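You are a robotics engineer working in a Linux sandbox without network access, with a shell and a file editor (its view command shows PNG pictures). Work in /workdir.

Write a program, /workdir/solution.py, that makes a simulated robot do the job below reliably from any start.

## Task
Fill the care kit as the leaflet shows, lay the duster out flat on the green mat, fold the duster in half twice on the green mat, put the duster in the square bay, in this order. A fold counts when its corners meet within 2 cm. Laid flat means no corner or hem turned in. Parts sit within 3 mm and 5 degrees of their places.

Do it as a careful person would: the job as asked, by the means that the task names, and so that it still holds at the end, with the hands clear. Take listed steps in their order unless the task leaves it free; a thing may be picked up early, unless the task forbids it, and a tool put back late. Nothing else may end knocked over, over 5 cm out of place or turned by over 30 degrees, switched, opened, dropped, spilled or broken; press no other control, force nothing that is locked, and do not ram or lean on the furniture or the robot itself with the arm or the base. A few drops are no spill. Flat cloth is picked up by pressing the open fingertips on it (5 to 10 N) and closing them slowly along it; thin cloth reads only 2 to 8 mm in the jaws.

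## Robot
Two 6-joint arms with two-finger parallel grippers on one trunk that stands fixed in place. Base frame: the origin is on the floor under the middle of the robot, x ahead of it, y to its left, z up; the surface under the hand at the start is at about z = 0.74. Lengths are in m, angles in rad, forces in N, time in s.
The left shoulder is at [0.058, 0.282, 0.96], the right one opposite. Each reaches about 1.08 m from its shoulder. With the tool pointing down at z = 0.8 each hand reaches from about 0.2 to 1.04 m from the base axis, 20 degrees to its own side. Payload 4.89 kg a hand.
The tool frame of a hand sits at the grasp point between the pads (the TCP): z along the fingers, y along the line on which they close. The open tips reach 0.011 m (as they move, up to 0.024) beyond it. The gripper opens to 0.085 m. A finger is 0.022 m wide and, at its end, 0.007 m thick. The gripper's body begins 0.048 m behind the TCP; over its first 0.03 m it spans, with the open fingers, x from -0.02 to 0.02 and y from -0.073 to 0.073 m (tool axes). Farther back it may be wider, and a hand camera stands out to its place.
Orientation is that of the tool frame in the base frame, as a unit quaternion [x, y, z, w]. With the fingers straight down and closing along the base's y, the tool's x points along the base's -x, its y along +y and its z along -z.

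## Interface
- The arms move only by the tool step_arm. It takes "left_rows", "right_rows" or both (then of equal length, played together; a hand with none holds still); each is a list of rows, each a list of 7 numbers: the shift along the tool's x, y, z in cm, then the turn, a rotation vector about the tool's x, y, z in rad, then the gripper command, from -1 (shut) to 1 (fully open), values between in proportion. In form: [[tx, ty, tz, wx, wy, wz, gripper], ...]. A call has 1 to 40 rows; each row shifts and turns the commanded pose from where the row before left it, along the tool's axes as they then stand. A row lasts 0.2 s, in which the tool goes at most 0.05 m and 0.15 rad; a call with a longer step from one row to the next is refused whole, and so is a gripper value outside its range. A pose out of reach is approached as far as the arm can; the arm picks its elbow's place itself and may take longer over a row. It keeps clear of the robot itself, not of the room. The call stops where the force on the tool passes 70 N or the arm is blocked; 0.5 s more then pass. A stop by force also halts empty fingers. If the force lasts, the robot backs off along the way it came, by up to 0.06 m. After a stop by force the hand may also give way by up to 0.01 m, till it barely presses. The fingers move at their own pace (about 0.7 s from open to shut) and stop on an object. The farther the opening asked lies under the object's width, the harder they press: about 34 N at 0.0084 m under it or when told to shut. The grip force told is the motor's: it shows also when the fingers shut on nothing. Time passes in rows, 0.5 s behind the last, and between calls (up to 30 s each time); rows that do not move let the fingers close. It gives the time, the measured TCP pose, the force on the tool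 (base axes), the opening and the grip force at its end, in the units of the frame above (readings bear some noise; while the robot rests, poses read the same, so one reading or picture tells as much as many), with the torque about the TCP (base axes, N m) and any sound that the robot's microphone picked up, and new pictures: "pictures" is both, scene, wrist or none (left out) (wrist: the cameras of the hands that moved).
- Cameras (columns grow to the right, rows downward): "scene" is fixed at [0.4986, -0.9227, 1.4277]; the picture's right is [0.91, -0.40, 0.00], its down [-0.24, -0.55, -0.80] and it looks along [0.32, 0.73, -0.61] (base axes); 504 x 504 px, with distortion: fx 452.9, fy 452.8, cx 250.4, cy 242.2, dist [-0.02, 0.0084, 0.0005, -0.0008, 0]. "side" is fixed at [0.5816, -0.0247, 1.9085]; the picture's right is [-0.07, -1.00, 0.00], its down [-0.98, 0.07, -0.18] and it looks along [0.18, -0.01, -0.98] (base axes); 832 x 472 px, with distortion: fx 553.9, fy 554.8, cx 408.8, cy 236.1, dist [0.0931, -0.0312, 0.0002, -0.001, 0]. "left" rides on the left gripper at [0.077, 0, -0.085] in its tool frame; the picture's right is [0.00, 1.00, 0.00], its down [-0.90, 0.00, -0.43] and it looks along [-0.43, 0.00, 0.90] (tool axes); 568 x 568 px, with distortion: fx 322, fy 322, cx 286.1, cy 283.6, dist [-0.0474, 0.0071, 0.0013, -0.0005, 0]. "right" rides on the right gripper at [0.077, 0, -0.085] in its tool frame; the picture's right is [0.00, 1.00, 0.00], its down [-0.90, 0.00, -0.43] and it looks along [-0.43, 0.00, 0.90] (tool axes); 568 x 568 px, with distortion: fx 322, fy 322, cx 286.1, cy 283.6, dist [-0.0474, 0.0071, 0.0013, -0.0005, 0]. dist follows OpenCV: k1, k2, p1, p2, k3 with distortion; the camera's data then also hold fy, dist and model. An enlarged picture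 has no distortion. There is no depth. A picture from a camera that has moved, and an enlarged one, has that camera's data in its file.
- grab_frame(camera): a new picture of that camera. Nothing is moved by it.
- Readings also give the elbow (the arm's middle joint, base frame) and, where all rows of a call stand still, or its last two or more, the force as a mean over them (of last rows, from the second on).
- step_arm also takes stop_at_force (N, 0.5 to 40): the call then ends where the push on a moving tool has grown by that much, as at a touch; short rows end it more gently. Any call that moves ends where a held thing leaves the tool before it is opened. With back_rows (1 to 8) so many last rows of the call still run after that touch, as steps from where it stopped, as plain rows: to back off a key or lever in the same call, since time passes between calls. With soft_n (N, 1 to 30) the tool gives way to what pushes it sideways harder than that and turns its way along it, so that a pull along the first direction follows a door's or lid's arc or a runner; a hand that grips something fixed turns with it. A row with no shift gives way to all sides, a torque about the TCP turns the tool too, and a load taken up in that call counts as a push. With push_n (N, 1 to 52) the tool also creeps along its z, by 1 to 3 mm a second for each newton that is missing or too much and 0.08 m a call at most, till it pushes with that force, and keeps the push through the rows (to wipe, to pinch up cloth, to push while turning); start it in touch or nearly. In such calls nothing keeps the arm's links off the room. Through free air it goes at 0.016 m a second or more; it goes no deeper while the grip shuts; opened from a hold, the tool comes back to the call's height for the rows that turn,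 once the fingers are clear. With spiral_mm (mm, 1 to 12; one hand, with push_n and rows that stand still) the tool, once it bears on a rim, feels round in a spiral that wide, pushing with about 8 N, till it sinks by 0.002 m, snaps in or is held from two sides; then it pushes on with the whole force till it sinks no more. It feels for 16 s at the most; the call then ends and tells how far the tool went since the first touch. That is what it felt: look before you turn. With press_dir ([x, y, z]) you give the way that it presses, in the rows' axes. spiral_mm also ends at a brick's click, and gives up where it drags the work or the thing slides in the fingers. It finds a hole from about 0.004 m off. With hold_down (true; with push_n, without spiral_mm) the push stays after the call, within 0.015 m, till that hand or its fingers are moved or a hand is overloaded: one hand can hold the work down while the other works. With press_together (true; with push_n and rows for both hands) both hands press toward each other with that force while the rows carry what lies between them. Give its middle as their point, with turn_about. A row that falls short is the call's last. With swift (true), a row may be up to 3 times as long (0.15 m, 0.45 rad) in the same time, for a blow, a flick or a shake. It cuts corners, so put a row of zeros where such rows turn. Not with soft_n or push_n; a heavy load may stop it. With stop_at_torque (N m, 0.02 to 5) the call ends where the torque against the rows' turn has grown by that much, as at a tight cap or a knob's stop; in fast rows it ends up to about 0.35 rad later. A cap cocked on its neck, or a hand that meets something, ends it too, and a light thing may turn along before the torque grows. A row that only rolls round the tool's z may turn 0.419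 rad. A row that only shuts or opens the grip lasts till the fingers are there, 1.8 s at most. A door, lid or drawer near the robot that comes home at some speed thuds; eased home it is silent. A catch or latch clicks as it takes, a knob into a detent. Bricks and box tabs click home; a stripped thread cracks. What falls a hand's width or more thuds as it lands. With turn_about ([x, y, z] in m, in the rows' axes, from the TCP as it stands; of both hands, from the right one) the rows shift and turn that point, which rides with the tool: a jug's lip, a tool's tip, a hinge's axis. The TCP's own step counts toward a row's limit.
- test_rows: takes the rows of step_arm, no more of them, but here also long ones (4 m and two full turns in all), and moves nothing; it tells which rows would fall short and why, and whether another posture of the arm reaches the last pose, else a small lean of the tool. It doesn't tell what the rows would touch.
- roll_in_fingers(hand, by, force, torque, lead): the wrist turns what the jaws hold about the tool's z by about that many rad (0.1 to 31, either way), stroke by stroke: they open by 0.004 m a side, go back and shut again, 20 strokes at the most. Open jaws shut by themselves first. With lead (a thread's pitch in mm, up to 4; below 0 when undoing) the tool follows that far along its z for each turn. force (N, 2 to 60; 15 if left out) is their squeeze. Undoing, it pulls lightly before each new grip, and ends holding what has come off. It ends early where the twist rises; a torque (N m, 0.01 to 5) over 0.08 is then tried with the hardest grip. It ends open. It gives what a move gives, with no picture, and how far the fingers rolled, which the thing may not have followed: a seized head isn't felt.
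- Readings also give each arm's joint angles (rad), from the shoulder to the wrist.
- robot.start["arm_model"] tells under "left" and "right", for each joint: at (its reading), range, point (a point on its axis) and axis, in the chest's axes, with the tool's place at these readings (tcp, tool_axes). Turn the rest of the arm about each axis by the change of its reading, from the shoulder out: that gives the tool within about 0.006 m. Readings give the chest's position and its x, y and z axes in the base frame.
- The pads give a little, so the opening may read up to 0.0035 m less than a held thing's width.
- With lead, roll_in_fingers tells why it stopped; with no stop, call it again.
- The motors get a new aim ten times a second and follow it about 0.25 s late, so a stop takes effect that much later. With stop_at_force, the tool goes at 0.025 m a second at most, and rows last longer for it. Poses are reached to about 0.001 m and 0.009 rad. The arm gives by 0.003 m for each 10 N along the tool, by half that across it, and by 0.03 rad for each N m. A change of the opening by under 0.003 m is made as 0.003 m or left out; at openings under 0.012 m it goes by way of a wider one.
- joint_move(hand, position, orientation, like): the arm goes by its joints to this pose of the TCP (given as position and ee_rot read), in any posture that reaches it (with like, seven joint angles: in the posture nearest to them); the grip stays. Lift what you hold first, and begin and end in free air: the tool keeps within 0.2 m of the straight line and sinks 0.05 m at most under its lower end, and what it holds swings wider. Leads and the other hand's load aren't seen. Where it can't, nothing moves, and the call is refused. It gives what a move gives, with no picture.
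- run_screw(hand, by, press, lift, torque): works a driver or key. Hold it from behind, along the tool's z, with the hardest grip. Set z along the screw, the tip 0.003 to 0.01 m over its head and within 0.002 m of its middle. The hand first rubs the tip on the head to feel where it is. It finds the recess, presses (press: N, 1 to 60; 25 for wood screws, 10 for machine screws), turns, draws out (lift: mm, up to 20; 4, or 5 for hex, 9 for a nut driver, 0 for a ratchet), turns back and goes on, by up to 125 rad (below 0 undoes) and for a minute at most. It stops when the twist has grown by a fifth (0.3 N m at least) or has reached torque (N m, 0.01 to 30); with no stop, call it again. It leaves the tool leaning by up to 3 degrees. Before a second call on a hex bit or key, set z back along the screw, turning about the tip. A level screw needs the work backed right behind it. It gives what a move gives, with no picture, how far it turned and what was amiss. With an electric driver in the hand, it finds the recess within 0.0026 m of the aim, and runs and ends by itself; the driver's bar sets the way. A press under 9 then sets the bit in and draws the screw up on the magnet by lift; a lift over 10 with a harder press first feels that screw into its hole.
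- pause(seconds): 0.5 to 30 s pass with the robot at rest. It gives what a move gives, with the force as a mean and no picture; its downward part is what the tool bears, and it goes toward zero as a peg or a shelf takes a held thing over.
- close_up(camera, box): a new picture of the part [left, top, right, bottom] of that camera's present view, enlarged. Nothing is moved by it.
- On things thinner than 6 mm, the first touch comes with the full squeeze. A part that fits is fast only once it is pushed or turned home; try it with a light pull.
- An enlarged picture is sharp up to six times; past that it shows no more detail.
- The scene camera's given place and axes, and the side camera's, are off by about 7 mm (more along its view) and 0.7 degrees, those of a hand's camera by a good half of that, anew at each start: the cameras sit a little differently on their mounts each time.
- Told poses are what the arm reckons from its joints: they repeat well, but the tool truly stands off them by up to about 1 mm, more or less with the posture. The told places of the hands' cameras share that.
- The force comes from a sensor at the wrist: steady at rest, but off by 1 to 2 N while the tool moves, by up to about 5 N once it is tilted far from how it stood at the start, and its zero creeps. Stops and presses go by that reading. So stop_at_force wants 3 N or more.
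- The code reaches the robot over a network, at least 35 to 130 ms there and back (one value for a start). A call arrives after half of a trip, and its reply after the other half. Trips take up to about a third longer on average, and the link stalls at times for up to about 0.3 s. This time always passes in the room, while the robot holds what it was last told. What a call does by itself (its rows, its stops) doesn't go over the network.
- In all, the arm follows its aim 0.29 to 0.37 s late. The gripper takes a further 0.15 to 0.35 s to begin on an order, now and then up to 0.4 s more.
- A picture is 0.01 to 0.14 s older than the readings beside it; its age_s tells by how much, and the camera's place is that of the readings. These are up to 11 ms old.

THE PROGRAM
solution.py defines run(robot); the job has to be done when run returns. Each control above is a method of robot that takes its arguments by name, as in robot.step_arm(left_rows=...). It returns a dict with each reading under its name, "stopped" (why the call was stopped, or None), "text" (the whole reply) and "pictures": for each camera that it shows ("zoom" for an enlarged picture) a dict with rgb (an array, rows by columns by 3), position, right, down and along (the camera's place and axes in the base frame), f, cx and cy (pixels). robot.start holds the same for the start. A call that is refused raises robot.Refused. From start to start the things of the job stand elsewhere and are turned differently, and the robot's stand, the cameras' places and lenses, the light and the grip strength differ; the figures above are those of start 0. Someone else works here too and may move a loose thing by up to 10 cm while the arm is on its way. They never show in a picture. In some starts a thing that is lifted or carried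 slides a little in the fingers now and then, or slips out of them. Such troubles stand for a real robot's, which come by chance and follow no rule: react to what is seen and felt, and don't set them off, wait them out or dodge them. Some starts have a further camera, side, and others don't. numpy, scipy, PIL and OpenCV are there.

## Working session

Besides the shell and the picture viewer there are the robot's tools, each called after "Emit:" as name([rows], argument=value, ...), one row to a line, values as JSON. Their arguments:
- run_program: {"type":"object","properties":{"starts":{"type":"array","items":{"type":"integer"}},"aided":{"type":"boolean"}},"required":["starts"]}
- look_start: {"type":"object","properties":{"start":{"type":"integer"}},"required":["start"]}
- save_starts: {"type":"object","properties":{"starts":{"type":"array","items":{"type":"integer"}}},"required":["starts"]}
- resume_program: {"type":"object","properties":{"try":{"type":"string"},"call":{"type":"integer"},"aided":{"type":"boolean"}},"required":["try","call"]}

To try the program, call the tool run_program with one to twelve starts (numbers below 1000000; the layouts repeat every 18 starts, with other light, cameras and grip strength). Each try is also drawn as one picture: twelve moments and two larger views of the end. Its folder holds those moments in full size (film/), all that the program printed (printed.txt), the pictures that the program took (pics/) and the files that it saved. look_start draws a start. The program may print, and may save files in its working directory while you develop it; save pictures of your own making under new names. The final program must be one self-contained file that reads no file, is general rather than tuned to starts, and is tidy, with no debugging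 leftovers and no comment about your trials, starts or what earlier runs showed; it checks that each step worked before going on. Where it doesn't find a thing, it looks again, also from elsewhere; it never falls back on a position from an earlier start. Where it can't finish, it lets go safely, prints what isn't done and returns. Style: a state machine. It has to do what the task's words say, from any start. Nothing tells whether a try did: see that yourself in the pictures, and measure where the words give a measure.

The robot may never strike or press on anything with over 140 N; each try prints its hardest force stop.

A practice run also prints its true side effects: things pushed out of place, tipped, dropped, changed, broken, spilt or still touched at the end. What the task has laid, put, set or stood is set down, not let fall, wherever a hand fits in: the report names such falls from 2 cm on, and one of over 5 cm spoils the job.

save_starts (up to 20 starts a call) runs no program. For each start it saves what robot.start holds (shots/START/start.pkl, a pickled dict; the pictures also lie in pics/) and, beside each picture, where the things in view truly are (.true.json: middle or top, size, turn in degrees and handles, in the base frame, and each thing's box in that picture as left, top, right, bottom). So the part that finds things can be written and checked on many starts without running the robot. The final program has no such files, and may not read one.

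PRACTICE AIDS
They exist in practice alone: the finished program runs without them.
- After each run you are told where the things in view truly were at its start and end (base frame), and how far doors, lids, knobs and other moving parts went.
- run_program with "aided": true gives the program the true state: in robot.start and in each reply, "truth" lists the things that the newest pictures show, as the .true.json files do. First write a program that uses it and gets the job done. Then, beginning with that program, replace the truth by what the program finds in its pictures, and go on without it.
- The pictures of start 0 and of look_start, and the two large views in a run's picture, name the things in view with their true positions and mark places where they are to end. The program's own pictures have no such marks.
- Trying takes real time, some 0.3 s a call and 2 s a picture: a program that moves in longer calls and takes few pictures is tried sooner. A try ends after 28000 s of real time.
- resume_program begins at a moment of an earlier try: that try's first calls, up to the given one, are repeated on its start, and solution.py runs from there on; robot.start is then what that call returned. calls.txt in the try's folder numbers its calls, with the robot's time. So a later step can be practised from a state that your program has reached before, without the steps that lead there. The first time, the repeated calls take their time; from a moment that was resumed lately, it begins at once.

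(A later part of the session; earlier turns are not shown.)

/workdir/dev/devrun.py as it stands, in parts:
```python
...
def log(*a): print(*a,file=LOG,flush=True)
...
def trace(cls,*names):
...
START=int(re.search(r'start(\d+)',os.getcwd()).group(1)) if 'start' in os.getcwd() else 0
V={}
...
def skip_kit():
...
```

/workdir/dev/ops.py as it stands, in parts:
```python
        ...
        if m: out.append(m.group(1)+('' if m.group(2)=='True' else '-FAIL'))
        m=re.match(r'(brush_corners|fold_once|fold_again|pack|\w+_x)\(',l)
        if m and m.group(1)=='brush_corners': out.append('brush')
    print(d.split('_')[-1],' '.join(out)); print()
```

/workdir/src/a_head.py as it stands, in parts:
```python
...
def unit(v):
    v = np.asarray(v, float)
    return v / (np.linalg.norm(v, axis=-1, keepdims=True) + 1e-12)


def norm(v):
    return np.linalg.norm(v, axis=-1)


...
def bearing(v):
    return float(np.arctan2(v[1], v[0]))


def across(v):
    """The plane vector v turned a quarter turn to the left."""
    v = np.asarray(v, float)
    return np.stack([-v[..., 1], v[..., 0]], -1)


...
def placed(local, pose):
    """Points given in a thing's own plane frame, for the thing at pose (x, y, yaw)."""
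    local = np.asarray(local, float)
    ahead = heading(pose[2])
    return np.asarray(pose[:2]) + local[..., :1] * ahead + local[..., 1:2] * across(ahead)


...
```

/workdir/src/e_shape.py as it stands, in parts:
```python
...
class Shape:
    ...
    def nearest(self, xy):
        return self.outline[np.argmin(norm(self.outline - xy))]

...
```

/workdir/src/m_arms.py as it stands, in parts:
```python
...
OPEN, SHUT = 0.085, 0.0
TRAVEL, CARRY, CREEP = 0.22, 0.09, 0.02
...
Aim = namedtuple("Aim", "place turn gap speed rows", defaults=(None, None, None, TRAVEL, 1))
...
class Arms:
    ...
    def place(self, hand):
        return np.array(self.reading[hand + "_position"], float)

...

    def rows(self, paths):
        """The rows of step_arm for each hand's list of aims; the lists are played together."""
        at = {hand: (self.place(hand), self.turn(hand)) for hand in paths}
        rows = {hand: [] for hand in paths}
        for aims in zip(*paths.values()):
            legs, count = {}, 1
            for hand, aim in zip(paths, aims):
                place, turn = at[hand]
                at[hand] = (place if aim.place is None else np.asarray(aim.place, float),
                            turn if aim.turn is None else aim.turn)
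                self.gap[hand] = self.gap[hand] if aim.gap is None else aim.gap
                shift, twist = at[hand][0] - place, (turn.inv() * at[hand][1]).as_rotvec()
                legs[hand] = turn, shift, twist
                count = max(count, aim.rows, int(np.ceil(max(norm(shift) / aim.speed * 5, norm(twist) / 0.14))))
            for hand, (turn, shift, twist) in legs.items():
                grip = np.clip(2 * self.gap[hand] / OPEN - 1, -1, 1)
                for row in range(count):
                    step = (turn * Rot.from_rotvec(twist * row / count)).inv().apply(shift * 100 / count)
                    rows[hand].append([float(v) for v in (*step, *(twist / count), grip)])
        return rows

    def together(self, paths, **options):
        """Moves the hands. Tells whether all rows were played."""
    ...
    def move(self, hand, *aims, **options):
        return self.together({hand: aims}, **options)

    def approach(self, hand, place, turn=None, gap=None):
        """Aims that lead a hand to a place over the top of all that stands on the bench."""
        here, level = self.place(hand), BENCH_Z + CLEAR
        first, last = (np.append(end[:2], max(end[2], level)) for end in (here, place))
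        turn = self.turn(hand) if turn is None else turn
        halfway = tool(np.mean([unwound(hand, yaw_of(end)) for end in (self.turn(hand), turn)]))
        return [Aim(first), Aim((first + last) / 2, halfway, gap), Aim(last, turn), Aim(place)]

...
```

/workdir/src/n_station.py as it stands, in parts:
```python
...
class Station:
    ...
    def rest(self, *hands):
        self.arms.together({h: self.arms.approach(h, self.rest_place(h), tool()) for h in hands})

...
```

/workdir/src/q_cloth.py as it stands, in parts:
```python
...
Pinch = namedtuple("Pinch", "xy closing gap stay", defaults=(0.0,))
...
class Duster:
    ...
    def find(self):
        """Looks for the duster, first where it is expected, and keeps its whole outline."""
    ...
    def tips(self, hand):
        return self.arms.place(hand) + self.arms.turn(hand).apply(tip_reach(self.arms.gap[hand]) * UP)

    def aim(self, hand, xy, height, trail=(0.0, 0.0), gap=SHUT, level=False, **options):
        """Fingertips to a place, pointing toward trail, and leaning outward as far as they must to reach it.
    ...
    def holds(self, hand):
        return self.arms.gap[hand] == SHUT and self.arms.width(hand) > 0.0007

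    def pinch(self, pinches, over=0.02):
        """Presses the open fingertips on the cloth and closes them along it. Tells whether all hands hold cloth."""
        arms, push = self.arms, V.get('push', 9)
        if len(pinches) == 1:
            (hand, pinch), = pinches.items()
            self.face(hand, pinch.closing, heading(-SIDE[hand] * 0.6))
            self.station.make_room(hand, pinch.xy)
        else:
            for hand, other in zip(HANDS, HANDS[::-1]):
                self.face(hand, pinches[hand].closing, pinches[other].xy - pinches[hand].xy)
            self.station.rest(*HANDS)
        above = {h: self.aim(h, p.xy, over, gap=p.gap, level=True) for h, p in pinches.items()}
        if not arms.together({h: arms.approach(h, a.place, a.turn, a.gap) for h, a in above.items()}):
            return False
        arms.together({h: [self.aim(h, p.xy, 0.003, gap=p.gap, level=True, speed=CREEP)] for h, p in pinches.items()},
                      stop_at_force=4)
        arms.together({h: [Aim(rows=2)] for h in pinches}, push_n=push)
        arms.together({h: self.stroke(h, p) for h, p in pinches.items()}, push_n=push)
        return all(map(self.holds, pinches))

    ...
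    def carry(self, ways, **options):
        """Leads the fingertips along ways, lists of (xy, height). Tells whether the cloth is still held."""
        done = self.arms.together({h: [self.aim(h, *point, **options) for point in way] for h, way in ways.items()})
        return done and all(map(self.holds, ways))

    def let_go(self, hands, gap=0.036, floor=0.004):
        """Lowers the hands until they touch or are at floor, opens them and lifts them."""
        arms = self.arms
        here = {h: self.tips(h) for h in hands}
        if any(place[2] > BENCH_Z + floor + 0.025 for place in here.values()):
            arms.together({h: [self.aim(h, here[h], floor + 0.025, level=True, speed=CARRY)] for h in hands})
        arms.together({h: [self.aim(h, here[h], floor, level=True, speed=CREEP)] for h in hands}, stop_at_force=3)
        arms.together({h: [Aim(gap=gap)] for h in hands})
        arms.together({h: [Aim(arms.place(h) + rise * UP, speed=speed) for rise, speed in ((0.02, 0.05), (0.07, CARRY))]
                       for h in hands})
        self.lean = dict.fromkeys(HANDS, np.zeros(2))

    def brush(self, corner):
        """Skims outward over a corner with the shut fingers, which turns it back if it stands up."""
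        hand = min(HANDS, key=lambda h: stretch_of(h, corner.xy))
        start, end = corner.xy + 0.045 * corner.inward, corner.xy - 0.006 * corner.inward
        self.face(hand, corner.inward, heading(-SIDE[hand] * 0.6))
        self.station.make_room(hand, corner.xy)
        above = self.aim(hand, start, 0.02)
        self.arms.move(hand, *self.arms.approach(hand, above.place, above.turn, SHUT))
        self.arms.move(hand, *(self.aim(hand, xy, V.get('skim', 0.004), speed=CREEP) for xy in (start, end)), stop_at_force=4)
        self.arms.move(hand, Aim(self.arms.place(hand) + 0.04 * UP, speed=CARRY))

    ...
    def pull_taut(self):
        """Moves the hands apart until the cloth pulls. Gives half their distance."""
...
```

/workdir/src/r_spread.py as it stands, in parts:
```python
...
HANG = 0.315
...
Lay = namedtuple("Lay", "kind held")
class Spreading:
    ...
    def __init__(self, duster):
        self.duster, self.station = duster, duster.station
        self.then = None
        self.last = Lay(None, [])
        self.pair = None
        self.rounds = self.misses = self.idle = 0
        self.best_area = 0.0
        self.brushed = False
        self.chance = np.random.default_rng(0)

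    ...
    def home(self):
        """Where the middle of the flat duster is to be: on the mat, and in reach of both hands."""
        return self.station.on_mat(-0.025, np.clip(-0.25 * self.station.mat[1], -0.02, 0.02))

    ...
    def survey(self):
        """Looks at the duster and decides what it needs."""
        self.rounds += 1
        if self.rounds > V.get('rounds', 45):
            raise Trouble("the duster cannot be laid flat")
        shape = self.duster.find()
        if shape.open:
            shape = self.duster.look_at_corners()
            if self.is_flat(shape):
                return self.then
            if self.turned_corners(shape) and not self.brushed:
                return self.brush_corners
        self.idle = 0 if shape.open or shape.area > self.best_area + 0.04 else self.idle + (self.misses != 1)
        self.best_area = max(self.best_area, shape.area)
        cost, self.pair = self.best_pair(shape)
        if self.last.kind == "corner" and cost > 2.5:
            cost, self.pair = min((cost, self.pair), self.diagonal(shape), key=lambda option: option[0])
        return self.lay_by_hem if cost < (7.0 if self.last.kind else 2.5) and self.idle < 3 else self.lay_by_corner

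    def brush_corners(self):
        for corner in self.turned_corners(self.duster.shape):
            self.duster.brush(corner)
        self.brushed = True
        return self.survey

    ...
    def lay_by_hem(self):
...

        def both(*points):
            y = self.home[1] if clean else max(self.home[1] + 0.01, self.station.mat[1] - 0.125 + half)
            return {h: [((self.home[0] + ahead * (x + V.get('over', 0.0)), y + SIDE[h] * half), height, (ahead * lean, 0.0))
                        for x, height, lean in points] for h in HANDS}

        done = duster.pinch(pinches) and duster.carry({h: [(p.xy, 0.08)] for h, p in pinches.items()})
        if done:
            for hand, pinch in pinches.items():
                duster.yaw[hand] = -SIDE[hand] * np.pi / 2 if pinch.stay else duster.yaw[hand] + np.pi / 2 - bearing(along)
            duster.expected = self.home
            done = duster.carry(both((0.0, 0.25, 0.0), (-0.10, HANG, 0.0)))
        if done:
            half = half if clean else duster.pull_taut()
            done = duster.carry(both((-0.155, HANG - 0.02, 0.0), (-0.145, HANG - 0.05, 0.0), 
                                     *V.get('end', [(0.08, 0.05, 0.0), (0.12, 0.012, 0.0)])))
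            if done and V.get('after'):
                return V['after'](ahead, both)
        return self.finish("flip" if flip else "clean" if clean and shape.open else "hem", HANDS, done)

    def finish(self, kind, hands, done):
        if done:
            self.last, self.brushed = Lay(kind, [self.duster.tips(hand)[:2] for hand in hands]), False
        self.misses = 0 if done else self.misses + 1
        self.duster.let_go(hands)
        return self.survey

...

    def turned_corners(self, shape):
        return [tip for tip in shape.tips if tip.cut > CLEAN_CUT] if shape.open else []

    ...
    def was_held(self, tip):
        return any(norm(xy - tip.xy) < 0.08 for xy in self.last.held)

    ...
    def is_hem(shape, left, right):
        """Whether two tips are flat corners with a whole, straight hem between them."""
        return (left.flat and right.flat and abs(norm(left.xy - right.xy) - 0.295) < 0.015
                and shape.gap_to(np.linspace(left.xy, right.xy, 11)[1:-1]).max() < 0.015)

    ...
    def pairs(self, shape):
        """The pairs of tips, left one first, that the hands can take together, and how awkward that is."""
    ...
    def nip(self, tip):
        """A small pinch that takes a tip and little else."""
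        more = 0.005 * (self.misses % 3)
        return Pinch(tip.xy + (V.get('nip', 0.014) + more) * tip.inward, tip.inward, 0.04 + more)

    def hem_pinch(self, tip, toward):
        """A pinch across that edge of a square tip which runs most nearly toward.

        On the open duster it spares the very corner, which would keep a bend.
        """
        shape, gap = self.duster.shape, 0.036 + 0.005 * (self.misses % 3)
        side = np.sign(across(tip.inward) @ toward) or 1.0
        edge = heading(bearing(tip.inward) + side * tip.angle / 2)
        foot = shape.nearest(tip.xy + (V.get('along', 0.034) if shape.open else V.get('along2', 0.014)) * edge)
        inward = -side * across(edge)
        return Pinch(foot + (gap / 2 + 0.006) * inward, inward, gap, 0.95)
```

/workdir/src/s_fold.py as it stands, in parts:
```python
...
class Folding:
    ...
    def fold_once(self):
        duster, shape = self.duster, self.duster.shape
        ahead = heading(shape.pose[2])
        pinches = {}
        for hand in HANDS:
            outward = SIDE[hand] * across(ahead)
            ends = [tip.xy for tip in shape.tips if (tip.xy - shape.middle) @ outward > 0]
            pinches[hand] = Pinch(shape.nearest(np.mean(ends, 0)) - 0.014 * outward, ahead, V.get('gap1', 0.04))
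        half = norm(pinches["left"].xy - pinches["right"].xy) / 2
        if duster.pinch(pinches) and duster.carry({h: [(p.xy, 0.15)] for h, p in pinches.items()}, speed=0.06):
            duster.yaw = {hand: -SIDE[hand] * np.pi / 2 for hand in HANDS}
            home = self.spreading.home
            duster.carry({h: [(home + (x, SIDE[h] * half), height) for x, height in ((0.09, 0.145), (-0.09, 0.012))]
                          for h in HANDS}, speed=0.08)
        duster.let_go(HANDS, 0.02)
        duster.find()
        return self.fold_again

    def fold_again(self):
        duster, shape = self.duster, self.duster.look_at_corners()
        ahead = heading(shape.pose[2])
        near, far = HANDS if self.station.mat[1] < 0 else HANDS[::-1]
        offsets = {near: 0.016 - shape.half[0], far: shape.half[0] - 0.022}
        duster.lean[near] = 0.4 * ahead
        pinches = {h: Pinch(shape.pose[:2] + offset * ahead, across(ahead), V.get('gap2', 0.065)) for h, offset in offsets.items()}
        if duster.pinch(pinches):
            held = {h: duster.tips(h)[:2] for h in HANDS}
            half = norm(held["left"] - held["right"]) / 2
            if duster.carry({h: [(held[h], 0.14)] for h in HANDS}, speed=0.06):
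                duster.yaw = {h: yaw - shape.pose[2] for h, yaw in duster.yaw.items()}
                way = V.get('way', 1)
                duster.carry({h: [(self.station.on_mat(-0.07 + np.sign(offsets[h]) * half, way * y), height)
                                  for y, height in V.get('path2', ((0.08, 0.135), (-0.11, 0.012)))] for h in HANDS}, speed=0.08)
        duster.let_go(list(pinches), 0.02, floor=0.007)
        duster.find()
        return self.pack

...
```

View /workdir/dev/m.png

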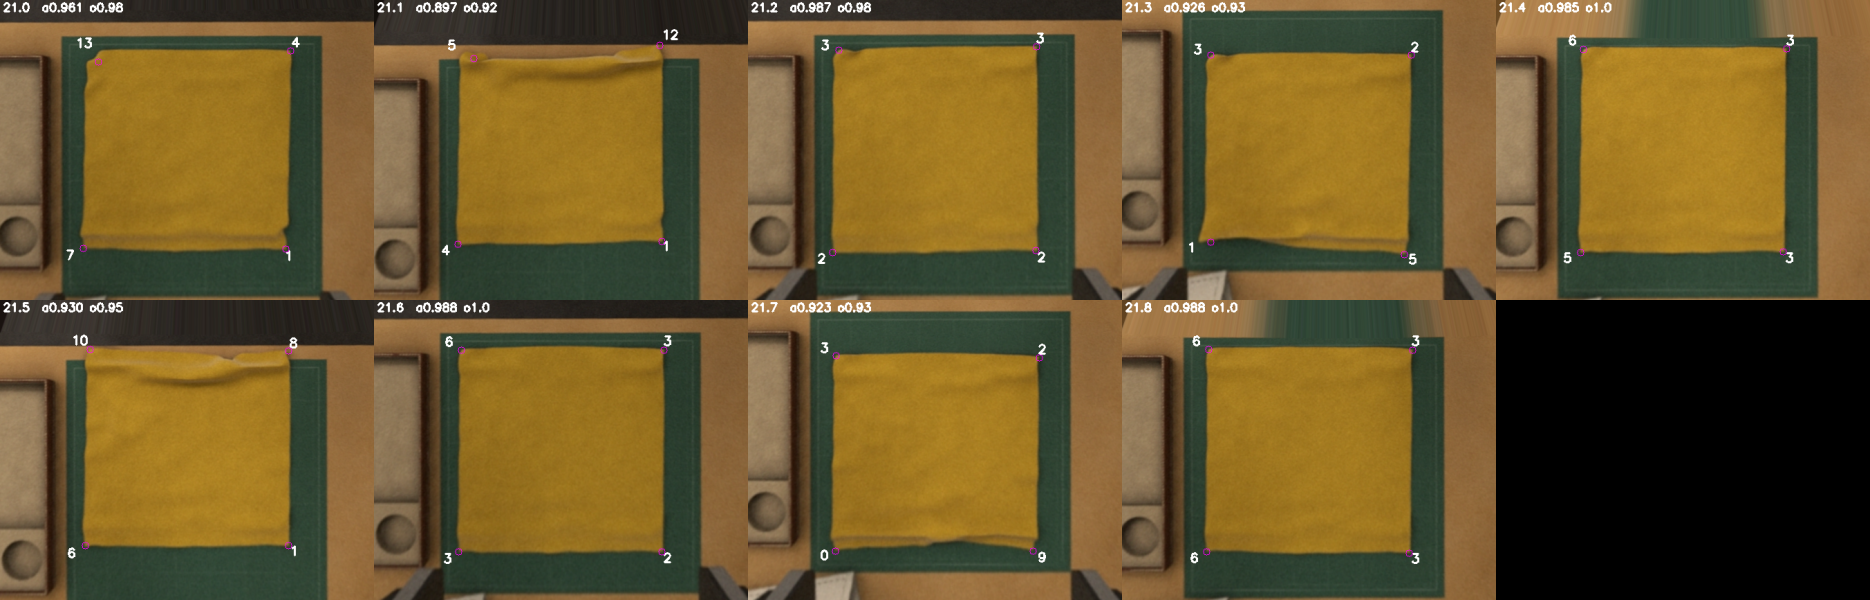

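```bash
cd /workdir; python3 - <<'E'
p='src/q_cloth.py'; s=open(p).read()
s=s.replace('''        done = self.arms.together({h: [self.aim(h, *point, **options) for point in way] for h, way in ways.items()})
        return done and all(map(self.holds, ways))
''','''        paths = {h: [self.aim(h, *point, **options) for point in way] for h, way in ways.items()}
        return self.arms.together(paths) and all(self.holds(h) and self.arms.reached(h, paths[h][-1]) for h in ways)
''')
s=s.replace('''        if not arms.together({h: arms.approach(h, a.place, a.turn, a.gap) for h, a in above.items()}):
            return False
''','''        if not self.hover(above):
            return False
''')
s=s.replace('''    def pinch(self, pinches, over=0.02):''','''    def hover(self, aims):
        """Brings the hands from above to these aims. Tells whether they are there."""
        done = self.arms.together({h: self.arms.approach(h, aim.place, aim.turn, aim.gap) for h, aim in aims.items()})
        return done and all(self.arms.reached(h, aim) for h, aim in aims.items())

    def pinch(self, pinches, over=0.02):''')
s=s.replace('''    def brush(self, corner):''','''    def slide(self, starts, ends):
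        """Presses the shut fingertips of both hands on the cloth and slides it over the mat."""
        arms = self.arms
        self.yaw = {h: -SIDE[h] * np.pi / 2 for h in HANDS}
        self.station.rest(*HANDS)
        if self.hover({h: self.aim(h, starts[h], 0.02) for h in HANDS}):
            arms.together({h: [self.aim(h, starts[h], 0.001, speed=CREEP)] for h in HANDS}, stop_at_force=3)
            arms.together({h: [Aim(rows=2), self.aim(h, ends[h], 0.001, speed=0.04)] for h in HANDS}, push_n=4)
        arms.together({h: [Aim(arms.place(h) + 0.06 * UP, speed=CARRY)] for h in HANDS})

    def brush(self, corner):''')
s=s.replace('''        above = self.aim(hand, start, 0.02)
        self.arms.move(hand, *self.arms.approach(hand, above.place, above.turn, SHUT))
        self.arms.move(hand, *(self.aim(hand, xy, V.get('skim', 0.004), speed=CREEP) for xy in (start, end)), stop_at_force=4)
''','''        if self.hover({hand: self.aim(hand, start, 0.02)}):
            self.arms.move(hand, *(self.aim(hand, xy, 0.004, speed=CREEP) for xy in (start, end)), stop_at_force=4)
''')
s=s.replace("arms, push = self.arms, V.get('push', 9)","arms = self.arms").replace("push_n=push","push_n=9")
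open(p,'w').write(s)

p='src/m_arms.py'; s=open(p).read()
s=s.replace('''    def rows(self, paths):''','''    def reached(self, hand, aim):
        return norm(self.place(hand) - aim.place) < 0.02

    def rows(self, paths):''')
open(p,'w').write(s)

p='src/r_spread.py'; s=open(p).read()
s=s.replace('''        shape = self.duster.find()
        if shape.open:
''','''        shape = self.duster.find()
        if not self.smoothed and self.trailing_hem(shape):
            return self.smooth
        if shape.open:
''')
s=s.replace('''    def brush_corners(self):''','''    def smooth(self):
        """Slides the duster back by the hem that trailed, which draws out what the fingers left of a ridge."""
        left, right = self.trailing_hem(self.duster.shape)
        middle, along = (left.xy + right.xy) / 2, unit(left.xy - right.xy)
        way = np.sign(middle[0] - self.duster.shape.middle[0])
        start = middle + 0.013 * way * across(along)
        end = np.array([way * max(way * self.home[0] + 0.135, way * start[0] + 0.035), self.home[1]])
        self.duster.slide({h: start + SIDE[h] * 0.115 * along for h in HANDS}, {h: end + (0, SIDE[h] * 0.115) for h in HANDS})
        self.smoothed = True
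        return self.survey

    def brush_corners(self):''')
s=s.replace("        self.brushed = False\n        self.chance","        self.brushed = self.smoothed = False\n        self.chance")
s=s.replace('''            self.last, self.brushed = Lay(kind, [self.duster.tips(hand)[:2] for hand in hands]), False
''','''            self.last = Lay(kind, [self.duster.tips(hand)[:2] for hand in hands])
            self.brushed = self.smoothed = False
''')
s=s.replace('''    def turned_corners(self, shape):''','''    def trailing_hem(self, shape):
        """The left and right corner of the hem that trailed in the last lay, if the duster lies nearly open."""
        if len(self.last.held) == 2 and shape.area > 0.78:
            for left, right, _ in self.pairs(shape):
                if (left.xy[1] - right.xy[1] > 0.26 and self.is_hem(shape, left, right)
                        and not self.was_held(left) and not self.was_held(right)):
                    return left, right
        return None

    def turned_corners(self, shape):''')
a=s.index("        def both(*points):"); b=s.index("        return self.finish(\"flip\"")
s=s[:a]+'''        def both(*points):
            y = self.home[1] if clean else max(self.home[1] + 0.01, self.station.mat[1] - 0.125 + half)
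            return {h: [((self.home[0] + ahead * x, y + SIDE[h] * half), height) for x, height in points] for h in HANDS}

        done = duster.pinch(pinches) and duster.carry({h: [(p.xy, 0.08)] for h, p in pinches.items()})
        if done:
            for hand, pinch in pinches.items():
                duster.yaw[hand] = -SIDE[hand] * np.pi / 2 if pinch.stay else duster.yaw[hand] + np.pi / 2 - bearing(along)
            duster.expected = self.home
            done = duster.carry(both((0.0, 0.25), (-0.08, HANG)))
        if done:
            half = half if clean else duster.pull_taut()
            done = duster.carry(both((-0.125, HANG - 0.02), (-0.115, HANG - 0.05), (0.11, 0.055), (0.145, 0.025), (0.145, 0.012)))
'''+s[b:]
s=s.replace("V.get('nip', 0.014)","0.014").replace("(V.get('along', 0.034) if shape.open else V.get('along2', 0.014))","(0.034 if shape.open else 0.014)")
open(p,'w').write(s)

p='src/s_fold.py'; s=open(p).read()
s=s.replace("shape.nearest(np.mean(ends, 0)) - 0.014 * outward, ahead","shape.nearest(np.mean(ends, 0)) - 0.014 * outward + V.get('off1', 0.0) * ahead, ahead")
s=s.replace("in ((0.09, 0.145), (-0.09, 0.012))]","in V.get('path1', ((0.09, 0.145), (-0.09, 0.012)))]")
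s=s.replace("Pinch(shape.pose[:2] + offset * ahead, across","Pinch(placed((offset, V.get('off2', 0.0)), shape.pose), across")
s=s.replace("V.get('path2', ((0.08, 0.135), (-0.11, 0.012)))","V.get('path2', ((0.125, 0.13), (-0.01, 0.08), (-0.06, 0.08), (-0.126, 0.014)))")
open(p,'w').write(s)
E
cat > dev/exp.py <<'E'
skip_kit(); V.update(rounds=16); _fp=Kit.find_part
def fp(self): self.tray=np.array([0.78,round(self.station.mat[1],2)-0.31,0.0]); return _fp(self)
Kit.find_part=fp
trace(Spreading,'smooth')
if START%2: V['path1']=((0.125,0.135),(0.0,0.09),(-0.03,0.085),(-0.10,0.012))
V['off2']=(0.0,0.004,0.008)[START%3]
V['inset3']=(-0.006,-0.012)[START//2%2]
log('V',V)
E
sed -i "s/m=re.match(r'(brush_corners|fold_once/m=re.match(r'(smooth|brush_corners|fold_once/; s/if m and m.group(1)=='brush_corners': out.append('brush')/if m and m.group(1) in('smooth','brush_corners'): out.append(m.group(1)[:6])/" dev/ops.py; cat dev/check.py | head -20; python3 dev/check.py
```

```text
import os; os.makedirs('/tmp/chk_start0',exist_ok=True); os.chdir('/tmp/chk_start0'); exec(open('/workdir/dev/devrun.py').read()); print('ok')
ok
```

Emit:
run_program(starts=[48,49,50,51,52,53,54,55,56,57,58,59], aided=true)

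```text
start 48: the program ran to its end; ended at 611 s after 221 calls; force stops 0; side effects: none; picture: runs/037_start48/film.png
truly, at the start (base frame, m): wax tin middle [0.638, 0.283, 0.753], turned 171.0 degrees; horsehair brush middle [0.66, 0.391, 0.756], turned -31.0 degrees; balm bottle middle [0.79, 0.308, 0.779], turned -112.0 degrees; edge slicker middle [0.718, 0.26, 0.771], turned 170.0 degrees; duster middle [0.933, 0.228, 0.76], its own corners [[0.951, 0.367, 0.742], [0.92, 0.235, 0.741], [1.015, 0.11, 0.741], [0.846, 0.225, 0.742]], 28% lying open; green mat top [0.79, -0.06, 0.74], turned -90.0 degrees; square bay top [0.738, -0.37, 0.745], turned -90.0 degrees; door lever middle [0.389, 0.722, 1.021], turned to -0.0 degrees (shut 0.0, open 40.0); care kit tray middle [0.78, -0.37, 0.751], turned -90.0 degrees
truly, at the end (base frame, m): wax tin middle [0.638, 0.283, 0.753], turned 171.0 degrees; horsehair brush middle [0.66, 0.391, 0.756], turned -31.0 degrees; balm bottle middle [0.626, 0.558, 0.779], turned -23.0 degrees; edge slicker middle [0.726, 0.528, 0.752], turned -121.0 degrees; duster middle [0.726, 0.103, 0.754], its own corners [[0.542, 0.113, 0.733], [0.699, 0.138, 0.741], [0.871, -0.008, 0.747], [0.689, 0.172, 0.741]], 30% lying open; green mat top [0.79, -0.06, 0.74], turned -90.0 degrees; square bay top [0.738, -0.37, 0.745], turned -90.0 degrees; care kit tray middle [0.78, -0.37, 0.751], turned -90.0 degrees; door lever middle [0.389, 0.722, 1.021], turned to -0.0 degrees (shut 0.0, open 40.0)
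truly, parts that move: door lever turns from 0 (shut) to 40 (open) degrees: -0 at the start, -0 to -0 on the way, -0 at the end
Not done: the duster cannot be laid flat

start 49: the program ran to its end; ended at 378 s after 150 calls; force stops 0; side effects: none; picture: runs/037_start49/film.png
truly, at the start (base frame, m): wax tin middle [0.688, 0.105, 0.753], turned -86.0 degrees; horsehair brush middle [0.675, 0.356, 0.756], turned 43.0 degrees; balm bottle middle [0.691, 0.204, 0.779], turned -175.0 degrees; edge slicker middle [0.762, 0.203, 0.771], turned -157.0 degrees; duster middle [0.882, 0.153, 0.758], its own corners [[0.868, 0.278, 0.742], [0.865, 0.171, 0.741], [0.978, 0.054, 0.744], [0.814, 0.174, 0.741]], 25% lying open; green mat top [0.79, -0.11, 0.74], turned -90.0 degrees; square bay top [0.738, -0.42, 0.745], turned -90.0 degrees; care kit tray middle [0.78, -0.42, 0.751], turned -90.0 degrees; door lever middle [0.389, 0.672, 1.021], turned to -0.0 degrees (shut 0.0, open 40.0)
truly, at the end (base frame, m): wax tin middle [0.609, 0.485, 0.753], turned 7.0 degrees; horsehair brush middle [0.675, 0.356, 0.756], turned 43.0 degrees; balm bottle middle [0.73, 0.525, 0.757], turned -67.0 degrees; edge slicker middle [0.792, 0.503, 0.752], turned 3.0 degrees; duster middle [0.717, -0.186, 0.746], its own corners [[0.779, -0.112, 0.745], [0.783, -0.112, 0.752], [0.796, -0.129, 0.745], [0.737, -0.134, 0.741]], 27% lying open; green mat top [0.79, -0.11, 0.74], turned -90.0 degrees; square bay top [0.738, -0.42, 0.745], turned -90.0 degrees; care kit tray middle [0.78, -0.42, 0.751], turned -90.0 degrees; door lever middle [0.389, 0.672, 1.021], turned to -0.0 degrees (shut 0.0, open 40.0)
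truly, parts that move: door lever turns from 0 (shut) to 40 (open) degrees: -0 at the start, -0 to -0 on the way, -0 at the end

start 50: the program ran to its end; ended at 357 s after 137 calls; force stops 0; side effects: none; picture: runs/037_start50/film.png
truly, at the start (base frame, m): wax tin middle [0.64, 0.196, 0.753], turned -151.0 degrees; horsehair brush middle [0.778, 0.348, 0.756], turned -78.0 degrees; balm bottle middle [0.756, 0.424, 0.779], turned -45.0 degrees; edge slicker middle [0.648, 0.368, 0.771], turned -122.0 degrees; duster middle [0.892, 0.254, 0.76], its own corners [[0.863, 0.378, 0.743], [0.895, 0.267, 0.741], [0.993, 0.186, 0.741], [0.82, 0.257, 0.741]], 25% lying open; green mat top [0.79, -0.01, 0.74], turned -90.0 degrees; square bay top [0.738, -0.32, 0.745], turned -90.0 degrees; door lever middle [0.389, 0.772, 1.021], turned to -0.0 degrees (shut 0.0, open 40.0); care kit tray middle [0.78, -0.32, 0.751], turned -90.0 degrees
truly, at the end (base frame, m): wax tin middle [0.638, 0.187, 0.753], turned -155.0 degrees; horsehair brush middle [0.69, 0.61, 0.756], turned 0.0 degrees; balm bottle middle [0.756, 0.424, 0.779], turned -45.0 degrees; edge slicker middle [0.648, 0.368, 0.771], turned -122.0 degrees; duster middle [0.739, -0.333, 0.749], its own corners [[0.797, -0.271, 0.754], [0.817, -0.258, 0.746], [0.812, -0.252, 0.747], [0.78, -0.258, 0.749]], 28% lying open; green mat top [0.79, -0.01, 0.74], turned -90.0 degrees; square bay top [0.737, -0.32, 0.745], turned -90.0 degrees; care kit tray middle [0.78, -0.32, 0.751], turned -90.0 degrees; door lever middle [0.389, 0.772, 1.021], turned to -0.0 degrees (shut 0.0, open 40.0)
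truly, parts that move: door lever turns from 0 (shut) to 40 (open) degrees: -0 at the start, -0 to -0 on the way, -0 at the end

start 51: the program ran to its end; ended at 672 s after 265 calls; force stops 0; side effects: none; picture: runs/037_start51/film.png
truly, at the start (base frame, m): wax tin middle [0.653, 0.245, 0.753], turned -48.0 degrees; horsehair brush middle [0.69, 0.363, 0.756], turned -130.0 degrees; balm bottle middle [0.728, 0.213, 0.779], turned -168.0 degrees; edge slicker middle [0.649, 0.106, 0.771], turned 78.0 degrees; duster middle [0.854, 0.154, 0.761], its own corners [[0.846, 0.27, 0.744], [0.861, 0.17, 0.741], [0.953, 0.062, 0.741], [0.782, 0.179, 0.742]], 20% lying open; green mat top [0.79, -0.11, 0.74], turned -90.0 degrees; square bay top [0.738, -0.42, 0.745], turned -90.0 degrees; door lever middle [0.389, 0.672, 1.021], turned to -0.0 degrees (shut 0.0, open 40.0)
truly, at the end (base frame, m): wax tin middle [0.619, 0.5, 0.753], turned 48.0 degrees; horsehair brush middle [0.69, 0.363, 0.756], turned -130.0 degrees; balm bottle middle [0.693, 0.488, 0.779], turned -93.0 degrees; edge slicker middle [0.787, 0.505, 0.752], turned 113.0 degrees; duster middle [0.766, -0.091, 0.742], its own corners [[0.634, -0.242, 0.741], [0.632, 0.039, 0.741], [0.909, 0.058, 0.746], [0.912, -0.236, 0.741]], 98% lying open; green mat top [0.79, -0.11, 0.74], turned -90.0 degrees; square bay top [0.738, -0.42, 0.745], turned -90.0 degrees; care kit tray middle [0.78, -0.42, 0.751], turned -90.0 degrees; door lever middle [0.389, 0.672, 1.021], turned to -0.0 degrees (shut 0.0, open 40.0)
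truly, parts that move: door lever turns from 0 (shut) to 40 (open) degrees: -0 at the start, -0 to -0 on the way, -0 at the end
Not done: the duster cannot be laid flat

start 52: the program ran to its end; ended at 368 s after 140 calls; force stops 0; side effects: none; picture: runs/037_start52/film.png
truly, at the start (base frame, m): wax tin middle [0.688, 0.094, 0.753], turned -40.0 degrees; horsehair brush middle [0.665, 0.326, 0.756], turned -100.0 degrees; balm bottle middle [0.746, 0.391, 0.779], turned -36.0 degrees; edge slicker middle [0.801, 0.233, 0.771], turned -13.0 degrees; duster middle [0.927, 0.148, 0.759], its own corners [[0.879, 0.251, 0.741], [0.914, 0.148, 0.741], [1.045, 0.085, 0.747], [0.855, 0.149, 0.741]], 25% lying open; green mat top [0.79, -0.11, 0.74], turned -90.0 degrees; square bay top [0.738, -0.42, 0.745], turned -90.0 degrees; care kit tray middle [0.78, -0.42, 0.751], turned -90.0 degrees
truly, at the end (base frame, m): wax tin middle [0.627, 0.497, 0.753], turned 44.0 degrees; horsehair brush middle [0.665, 0.326, 0.756], turned -100.0 degrees; balm bottle middle [0.746, 0.391, 0.779], turned -36.0 degrees; edge slicker middle [0.703, 0.526, 0.752], turned -160.0 degrees; duster middle [0.733, -0.426, 0.75], its own corners [[0.793, -0.346, 0.747], [0.79, -0.346, 0.746], [0.8, -0.353, 0.746], [0.796, -0.363, 0.753]], 26% lying open; green mat top [0.79, -0.11, 0.74], turned -90.0 degrees; square bay top [0.737, -0.42, 0.745], turned -90.0 degrees; care kit tray middle [0.78, -0.42, 0.751], turned -90.0 degrees; door lever middle [0.389, 0.672, 1.021], turned to -0.0 degrees (shut 0.0, open 40.0)
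truly, parts that move: door lever turns from 0 (shut) to 40 (open) degrees: -0 at the start, -0 to -0 on the way, -0 at the end

start 53: the program ran to its end; ended at 328 s after 131 calls; force stops 0; side effects: none; picture: runs/037_start53/film.png
truly, at the start (base frame, m): wax tin middle [0.643, 0.333, 0.753], turned -113.0 degrees; horsehair brush middle [0.741, 0.527, 0.756], turned -109.0 degrees; balm bottle middle [0.827, 0.547, 0.779], turned -77.0 degrees; edge slicker middle [0.606, 0.447, 0.771], turned 14.0 degrees; duster middle [0.877, 0.313, 0.76], its own corners [[0.825, 0.404, 0.741], [0.87, 0.322, 0.741], [0.99, 0.241, 0.741], [0.8, 0.305, 0.741]], 24% lying open; green mat top [0.79, 0.09, 0.74], turned -90.0 degrees; square bay top [0.738, -0.22, 0.745], turned -90.0 degrees; care kit tray middle [0.78, -0.22, 0.751], turned -90.0 degrees
truly, at the end (base frame, m): wax tin middle [0.619, 0.71, 0.753], turned -24.0 degrees; horsehair brush middle [0.741, 0.527, 0.756], turned -109.0 degrees; balm bottle middle [0.827, 0.547, 0.779], turned -77.0 degrees; edge slicker middle [0.606, 0.447, 0.771], turned 14.0 degrees; duster middle [0.73, -0.223, 0.75], its own corners [[0.817, -0.166, 0.749], [0.746, -0.121, 0.757], [0.752, -0.121, 0.759], [0.809, -0.183, 0.748]], 31% lying open; green mat top [0.79, 0.09, 0.74], turned -90.0 degrees; square bay top [0.738, -0.22, 0.745], turned -90.0 degrees; care kit tray middle [0.78, -0.22, 0.751], turned -90.0 degrees; door lever middle [0.389, 0.872, 1.021], turned to -0.0 degrees (shut 0.0, open 40.0)
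truly, parts that move: door lever turns from 0 (shut) to 40 (open) degrees: -0 at the start, -0 to -0 on the way, -0 at the end

start 54: the program ran to its end; ended at 321 s after 126 calls; force stops 0; side effects: none; picture: runs/037_start54/film.png
truly, at the start (base frame, m): wax tin middle [0.717, 0.124, 0.753], turned -7.0 degrees; horsehair brush middle [0.655, 0.313, 0.756], turned 100.0 degrees; balm bottle middle [0.783, 0.352, 0.779], turned 119.0 degrees; edge slicker middle [0.623, 0.407, 0.771], turned -7.0 degrees; duster middle [0.932, 0.204, 0.762], its own corners [[0.94, 0.323, 0.745], [0.909, 0.206, 0.741], [1.024, 0.117, 0.741], [0.875, 0.274, 0.76]], 20% lying open; green mat top [0.79, -0.11, 0.74], turned -90.0 degrees; square bay top [0.738, -0.42, 0.745], turned -90.0 degrees
truly, at the end (base frame, m): wax tin middle [0.598, 0.497, 0.753], turned 64.0 degrees; horsehair brush middle [0.655, 0.313, 0.756], turned 100.0 degrees; balm bottle middle [0.783, 0.352, 0.779], turned 119.0 degrees; edge slicker middle [0.623, 0.407, 0.771], turned -7.0 degrees; duster middle [0.748, -0.427, 0.75], its own corners [[0.816, -0.368, 0.756], [0.839, -0.379, 0.746], [0.813, -0.337, 0.746], [0.807, -0.364, 0.749]], 29% lying open; green mat top [0.79, -0.11, 0.74], turned -90.0 degrees; square bay top [0.738, -0.42, 0.745], turned -90.0 degrees; care kit tray middle [0.78, -0.42, 0.751], turned -90.0 degrees

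start 55: the program ran to its end; ended at 360 s after 134 calls; force stops 0; side effects: none; picture: runs/037_start55/film.png
truly, at the start (base frame, m): wax tin middle [0.648, 0.208, 0.753], turned 125.0 degrees; horsehair brush middle [0.775, 0.412, 0.756], turned -111.0 degrees; balm bottle middle [0.661, 0.297, 0.779], turned -122.0 degrees; edge slicker middle [0.644, 0.377, 0.771], turned 76.0 degrees; duster middle [0.904, 0.266, 0.764], its own corners [[0.924, 0.386, 0.745], [0.893, 0.266, 0.741], [0.989, 0.158, 0.741], [0.868, 0.337, 0.78]], 20% lying open; green mat top [0.79, -0.01, 0.74], turned -90.0 degrees; square bay top [0.738, -0.32, 0.745], turned -90.0 degrees; care kit tray middle [0.78, -0.32, 0.751], turned -90.0 degrees
truly, at the end (base frame, m): wax tin middle [0.625, 0.606, 0.753], turned -145.0 degrees; horsehair brush middle [0.775, 0.412, 0.756], turned -111.0 degrees; balm bottle middle [0.674, 0.549, 0.757], turned -13.0 degrees; edge slicker middle [0.644, 0.377, 0.771], turned 76.0 degrees; duster middle [0.739, -0.338, 0.751], its own corners [[0.817, -0.276, 0.764], [0.805, -0.279, 0.746], [0.796, -0.263, 0.746], [0.808, -0.272, 0.755]], 26% lying open; green mat top [0.79, -0.01, 0.74], turned -90.0 degrees; square bay top [0.738, -0.32, 0.745], turned -90.0 degrees; care kit tray middle [0.78, -0.32, 0.751], turned -90.0 degrees; door lever middle [0.389, 0.772, 1.021], turned to -0.0 degrees (shut 0.0, open 40.0)
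truly, parts that move: door lever turns from 0 (shut) to 40 (open) degrees: -0 at the start, -0 to -0 on the way, -0 at the end

start 56: the program ran to its end; ended at 364 s after 139 calls; force stops 0; side effects: care slicker on the floor; picture: runs/037_start56/film.png
truly, at the start (base frame, m): wax tin middle [0.65, 0.256, 0.753], turned -92.0 degrees; horsehair brush middle [0.724, 0.436, 0.756], turned 81.0 degrees; balm bottle middle [0.719, 0.243, 0.779], turned 159.0 degrees; edge slicker middle [0.715, 0.308, 0.771], turned 84.0 degrees; duster middle [0.882, 0.293, 0.758], its own corners [[0.834, 0.402, 0.741], [0.89, 0.309, 0.741], [0.984, 0.25, 0.741], [0.81, 0.273, 0.741]], 23% lying open; green mat top [0.79, -0.01, 0.74], turned -90.0 degrees; square bay top [0.738, -0.32, 0.745], turned -90.0 degrees; care kit tray middle [0.78, -0.32, 0.751], turned -90.0 degrees; door lever middle [0.389, 0.772, 1.021], turned to -0.0 degrees (shut 0.0, open 40.0)
truly, at the end (base frame, m): wax tin middle [0.646, 0.258, 0.753], turned -59.0 degrees; horsehair brush middle [0.724, 0.436, 0.756], turned 81.0 degrees; balm bottle middle [0.606, 0.552, 0.757], turned -133.0 degrees; edge slicker middle [0.865, 0.705, 0.012], turned -148.0 degrees; duster middle [0.739, -0.326, 0.749], its own corners [[0.816, -0.249, 0.748], [0.809, -0.281, 0.754], [0.804, -0.261, 0.752], [0.805, -0.242, 0.752]], 28% lying open; green mat top [0.79, -0.01, 0.74], turned -90.0 degrees; square bay top [0.737, -0.32, 0.745], turned -90.0 degrees; care kit tray middle [0.78, -0.32, 0.751], turned -90.0 degrees; door lever middle [0.389, 0.772, 1.021], turned to -0.0 degrees (shut 0.0, open 40.0)
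truly, parts that move: door lever turns from 0 (shut) to 40 (open) degrees: -0 at the start, -0 to -0 on the way, -0 at the end

start 57: the program ran to its end; ended at 839 s after 332 calls; force stops 0; side effects: none; picture: runs/037_start57/film.png
truly, at the start (base frame, m): wax tin middle [0.725, 0.244, 0.753], turned -62.0 degrees; horsehair brush middle [0.645, 0.254, 0.756], turned 6.0 degrees; balm bottle middle [0.671, 0.442, 0.779], turned -17.0 degrees; edge slicker middle [0.757, 0.354, 0.771], turned 117.0 degrees; duster middle [0.907, 0.333, 0.762], its own corners [[0.869, 0.446, 0.741], [0.887, 0.329, 0.741], [0.985, 0.302, 0.742], [0.839, 0.326, 0.741]], 18% lying open; green mat top [0.79, 0.04, 0.74], turned -90.0 degrees; square bay top [0.738, -0.27, 0.745], turned -90.0 degrees; care kit tray middle [0.78, -0.27, 0.751], turned -90.0 degrees; door lever middle [0.389, 0.822, 1.021], turned to -0.0 degrees (shut 0.0, open 40.0)
truly, at the end (base frame, m): wax tin middle [0.621, 0.657, 0.753], turned 27.0 degrees; horsehair brush middle [0.691, 0.659, 0.756], turned -180.0 degrees; balm bottle middle [0.762, 0.66, 0.779], turned 73.0 degrees; edge slicker middle [0.829, 0.661, 0.771], turned -150.0 degrees; duster middle [0.735, -0.265, 0.752], its own corners [[0.811, -0.199, 0.75], [0.772, -0.23, 0.75], [0.787, -0.179, 0.746], [0.807, -0.213, 0.758]], 28% lying open; green mat top [0.79, 0.04, 0.74], turned -90.0 degrees; square bay top [0.738, -0.27, 0.745], turned -90.0 degrees; care kit tray middle [0.78, -0.27, 0.751], turned -90.0 degrees; door lever middle [0.389, 0.822, 1.021], turned to -0.0 degrees (shut 0.0, open 40.0)
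truly, parts that move: door lever turns from 0 (shut) to 40 (open) degrees: -0 at the start, -0 to -0 on the way, -0 at the end

start 58: the program ran to its end; ended at 630 s after 252 calls; force stops 0; side effects: none; picture: runs/037_start58/film.png
truly, at the start (base frame, m): wax tin middle [0.737, 0.375, 0.753], turned -107.0 degrees; horsehair brush middle [0.655, 0.277, 0.756], turned 103.0 degrees; balm bottle middle [0.735, 0.095, 0.779], turned -133.0 degrees; edge slicker middle [0.689, 0.195, 0.771], turned -44.0 degrees; duster middle [0.901, 0.139, 0.76], its own corners [[0.847, 0.231, 0.741], [0.878, 0.127, 0.741], [1.02, 0.078, 0.746], [0.834, 0.138, 0.741]], 20% lying open; green mat top [0.79, -0.11, 0.74], turned -90.0 degrees; square bay top [0.738, -0.42, 0.745], turned -90.0 degrees; care kit tray middle [0.78, -0.42, 0.751], turned -90.0 degrees; door lever middle [0.389, 0.672, 1.021], turned to -0.0 degrees (shut 0.0, open 40.0)
truly, at the end (base frame, m): wax tin middle [0.737, 0.375, 0.753], turned -107.0 degrees; horsehair brush middle [0.621, 0.501, 0.756], turned 178.0 degrees; balm bottle middle [0.842, 0.095, 0.757], turned 27.0 degrees; edge slicker middle [0.685, 0.196, 0.771], turned -36.0 degrees; duster middle [0.715, -0.184, 0.746], its own corners [[0.787, -0.122, 0.75], [0.733, -0.131, 0.741], [0.763, -0.095, 0.741], [0.776, -0.12, 0.746]], 28% lying open; green mat top [0.79, -0.11, 0.74], turned -90.0 degrees; square bay top [0.738, -0.42, 0.745], turned -90.0 degrees; care kit tray middle [0.78, -0.42, 0.751], turned -90.0 degrees; door lever middle [0.389, 0.672, 1.021], turned to -0.0 degrees (shut 0.0, open 40.0)
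truly, parts that move: door lever turns from 0 (shut) to 40 (open) degrees: -0 at the start, -0 to -0 on the way, -0 at the end

start 59: the program ran to its end; ended at 656 s after 247 calls; force stops 0; side effects: none; picture: runs/037_start59/film.png
truly, at the start (base frame, m): wax tin middle [0.761, 0.271, 0.753], turned -130.0 degrees; horsehair brush middle [0.619, 0.165, 0.756], turned -153.0 degrees; balm bottle middle [0.717, 0.155, 0.779], turned 28.0 degrees; edge slicker middle [0.801, 0.351, 0.771], turned -61.0 degrees; duster middle [0.873, 0.178, 0.758], its own corners [[0.896, 0.301, 0.741], [0.901, 0.198, 0.741], [0.909, 0.027, 0.741], [0.828, 0.225, 0.742]], 28% lying open; green mat top [0.79, -0.11, 0.74], turned -90.0 degrees; square bay top [0.738, -0.42, 0.745], turned -90.0 degrees; care kit tray middle [0.78, -0.42, 0.751], turned -90.0 degrees
truly, at the end (base frame, m): wax tin middle [0.632, 0.492, 0.753], turned -49.0 degrees; horsehair brush middle [0.619, 0.165, 0.756], turned -153.0 degrees; balm bottle middle [0.684, 0.557, 0.757], turned -135.0 degrees; edge slicker middle [0.801, 0.351, 0.771], turned -61.0 degrees; duster middle [0.727, -0.2, 0.748], its own corners [[0.796, -0.14, 0.741], [0.794, -0.137, 0.742], [0.828, -0.175, 0.745], [0.749, -0.14, 0.741]], 27% lying open; green mat top [0.79, -0.11, 0.74], turned -90.0 degrees; square bay top [0.738, -0.42, 0.745], turned -90.0 degrees; care kit tray middle [0.78, -0.42, 0.751], turned -90.0 degrees
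```

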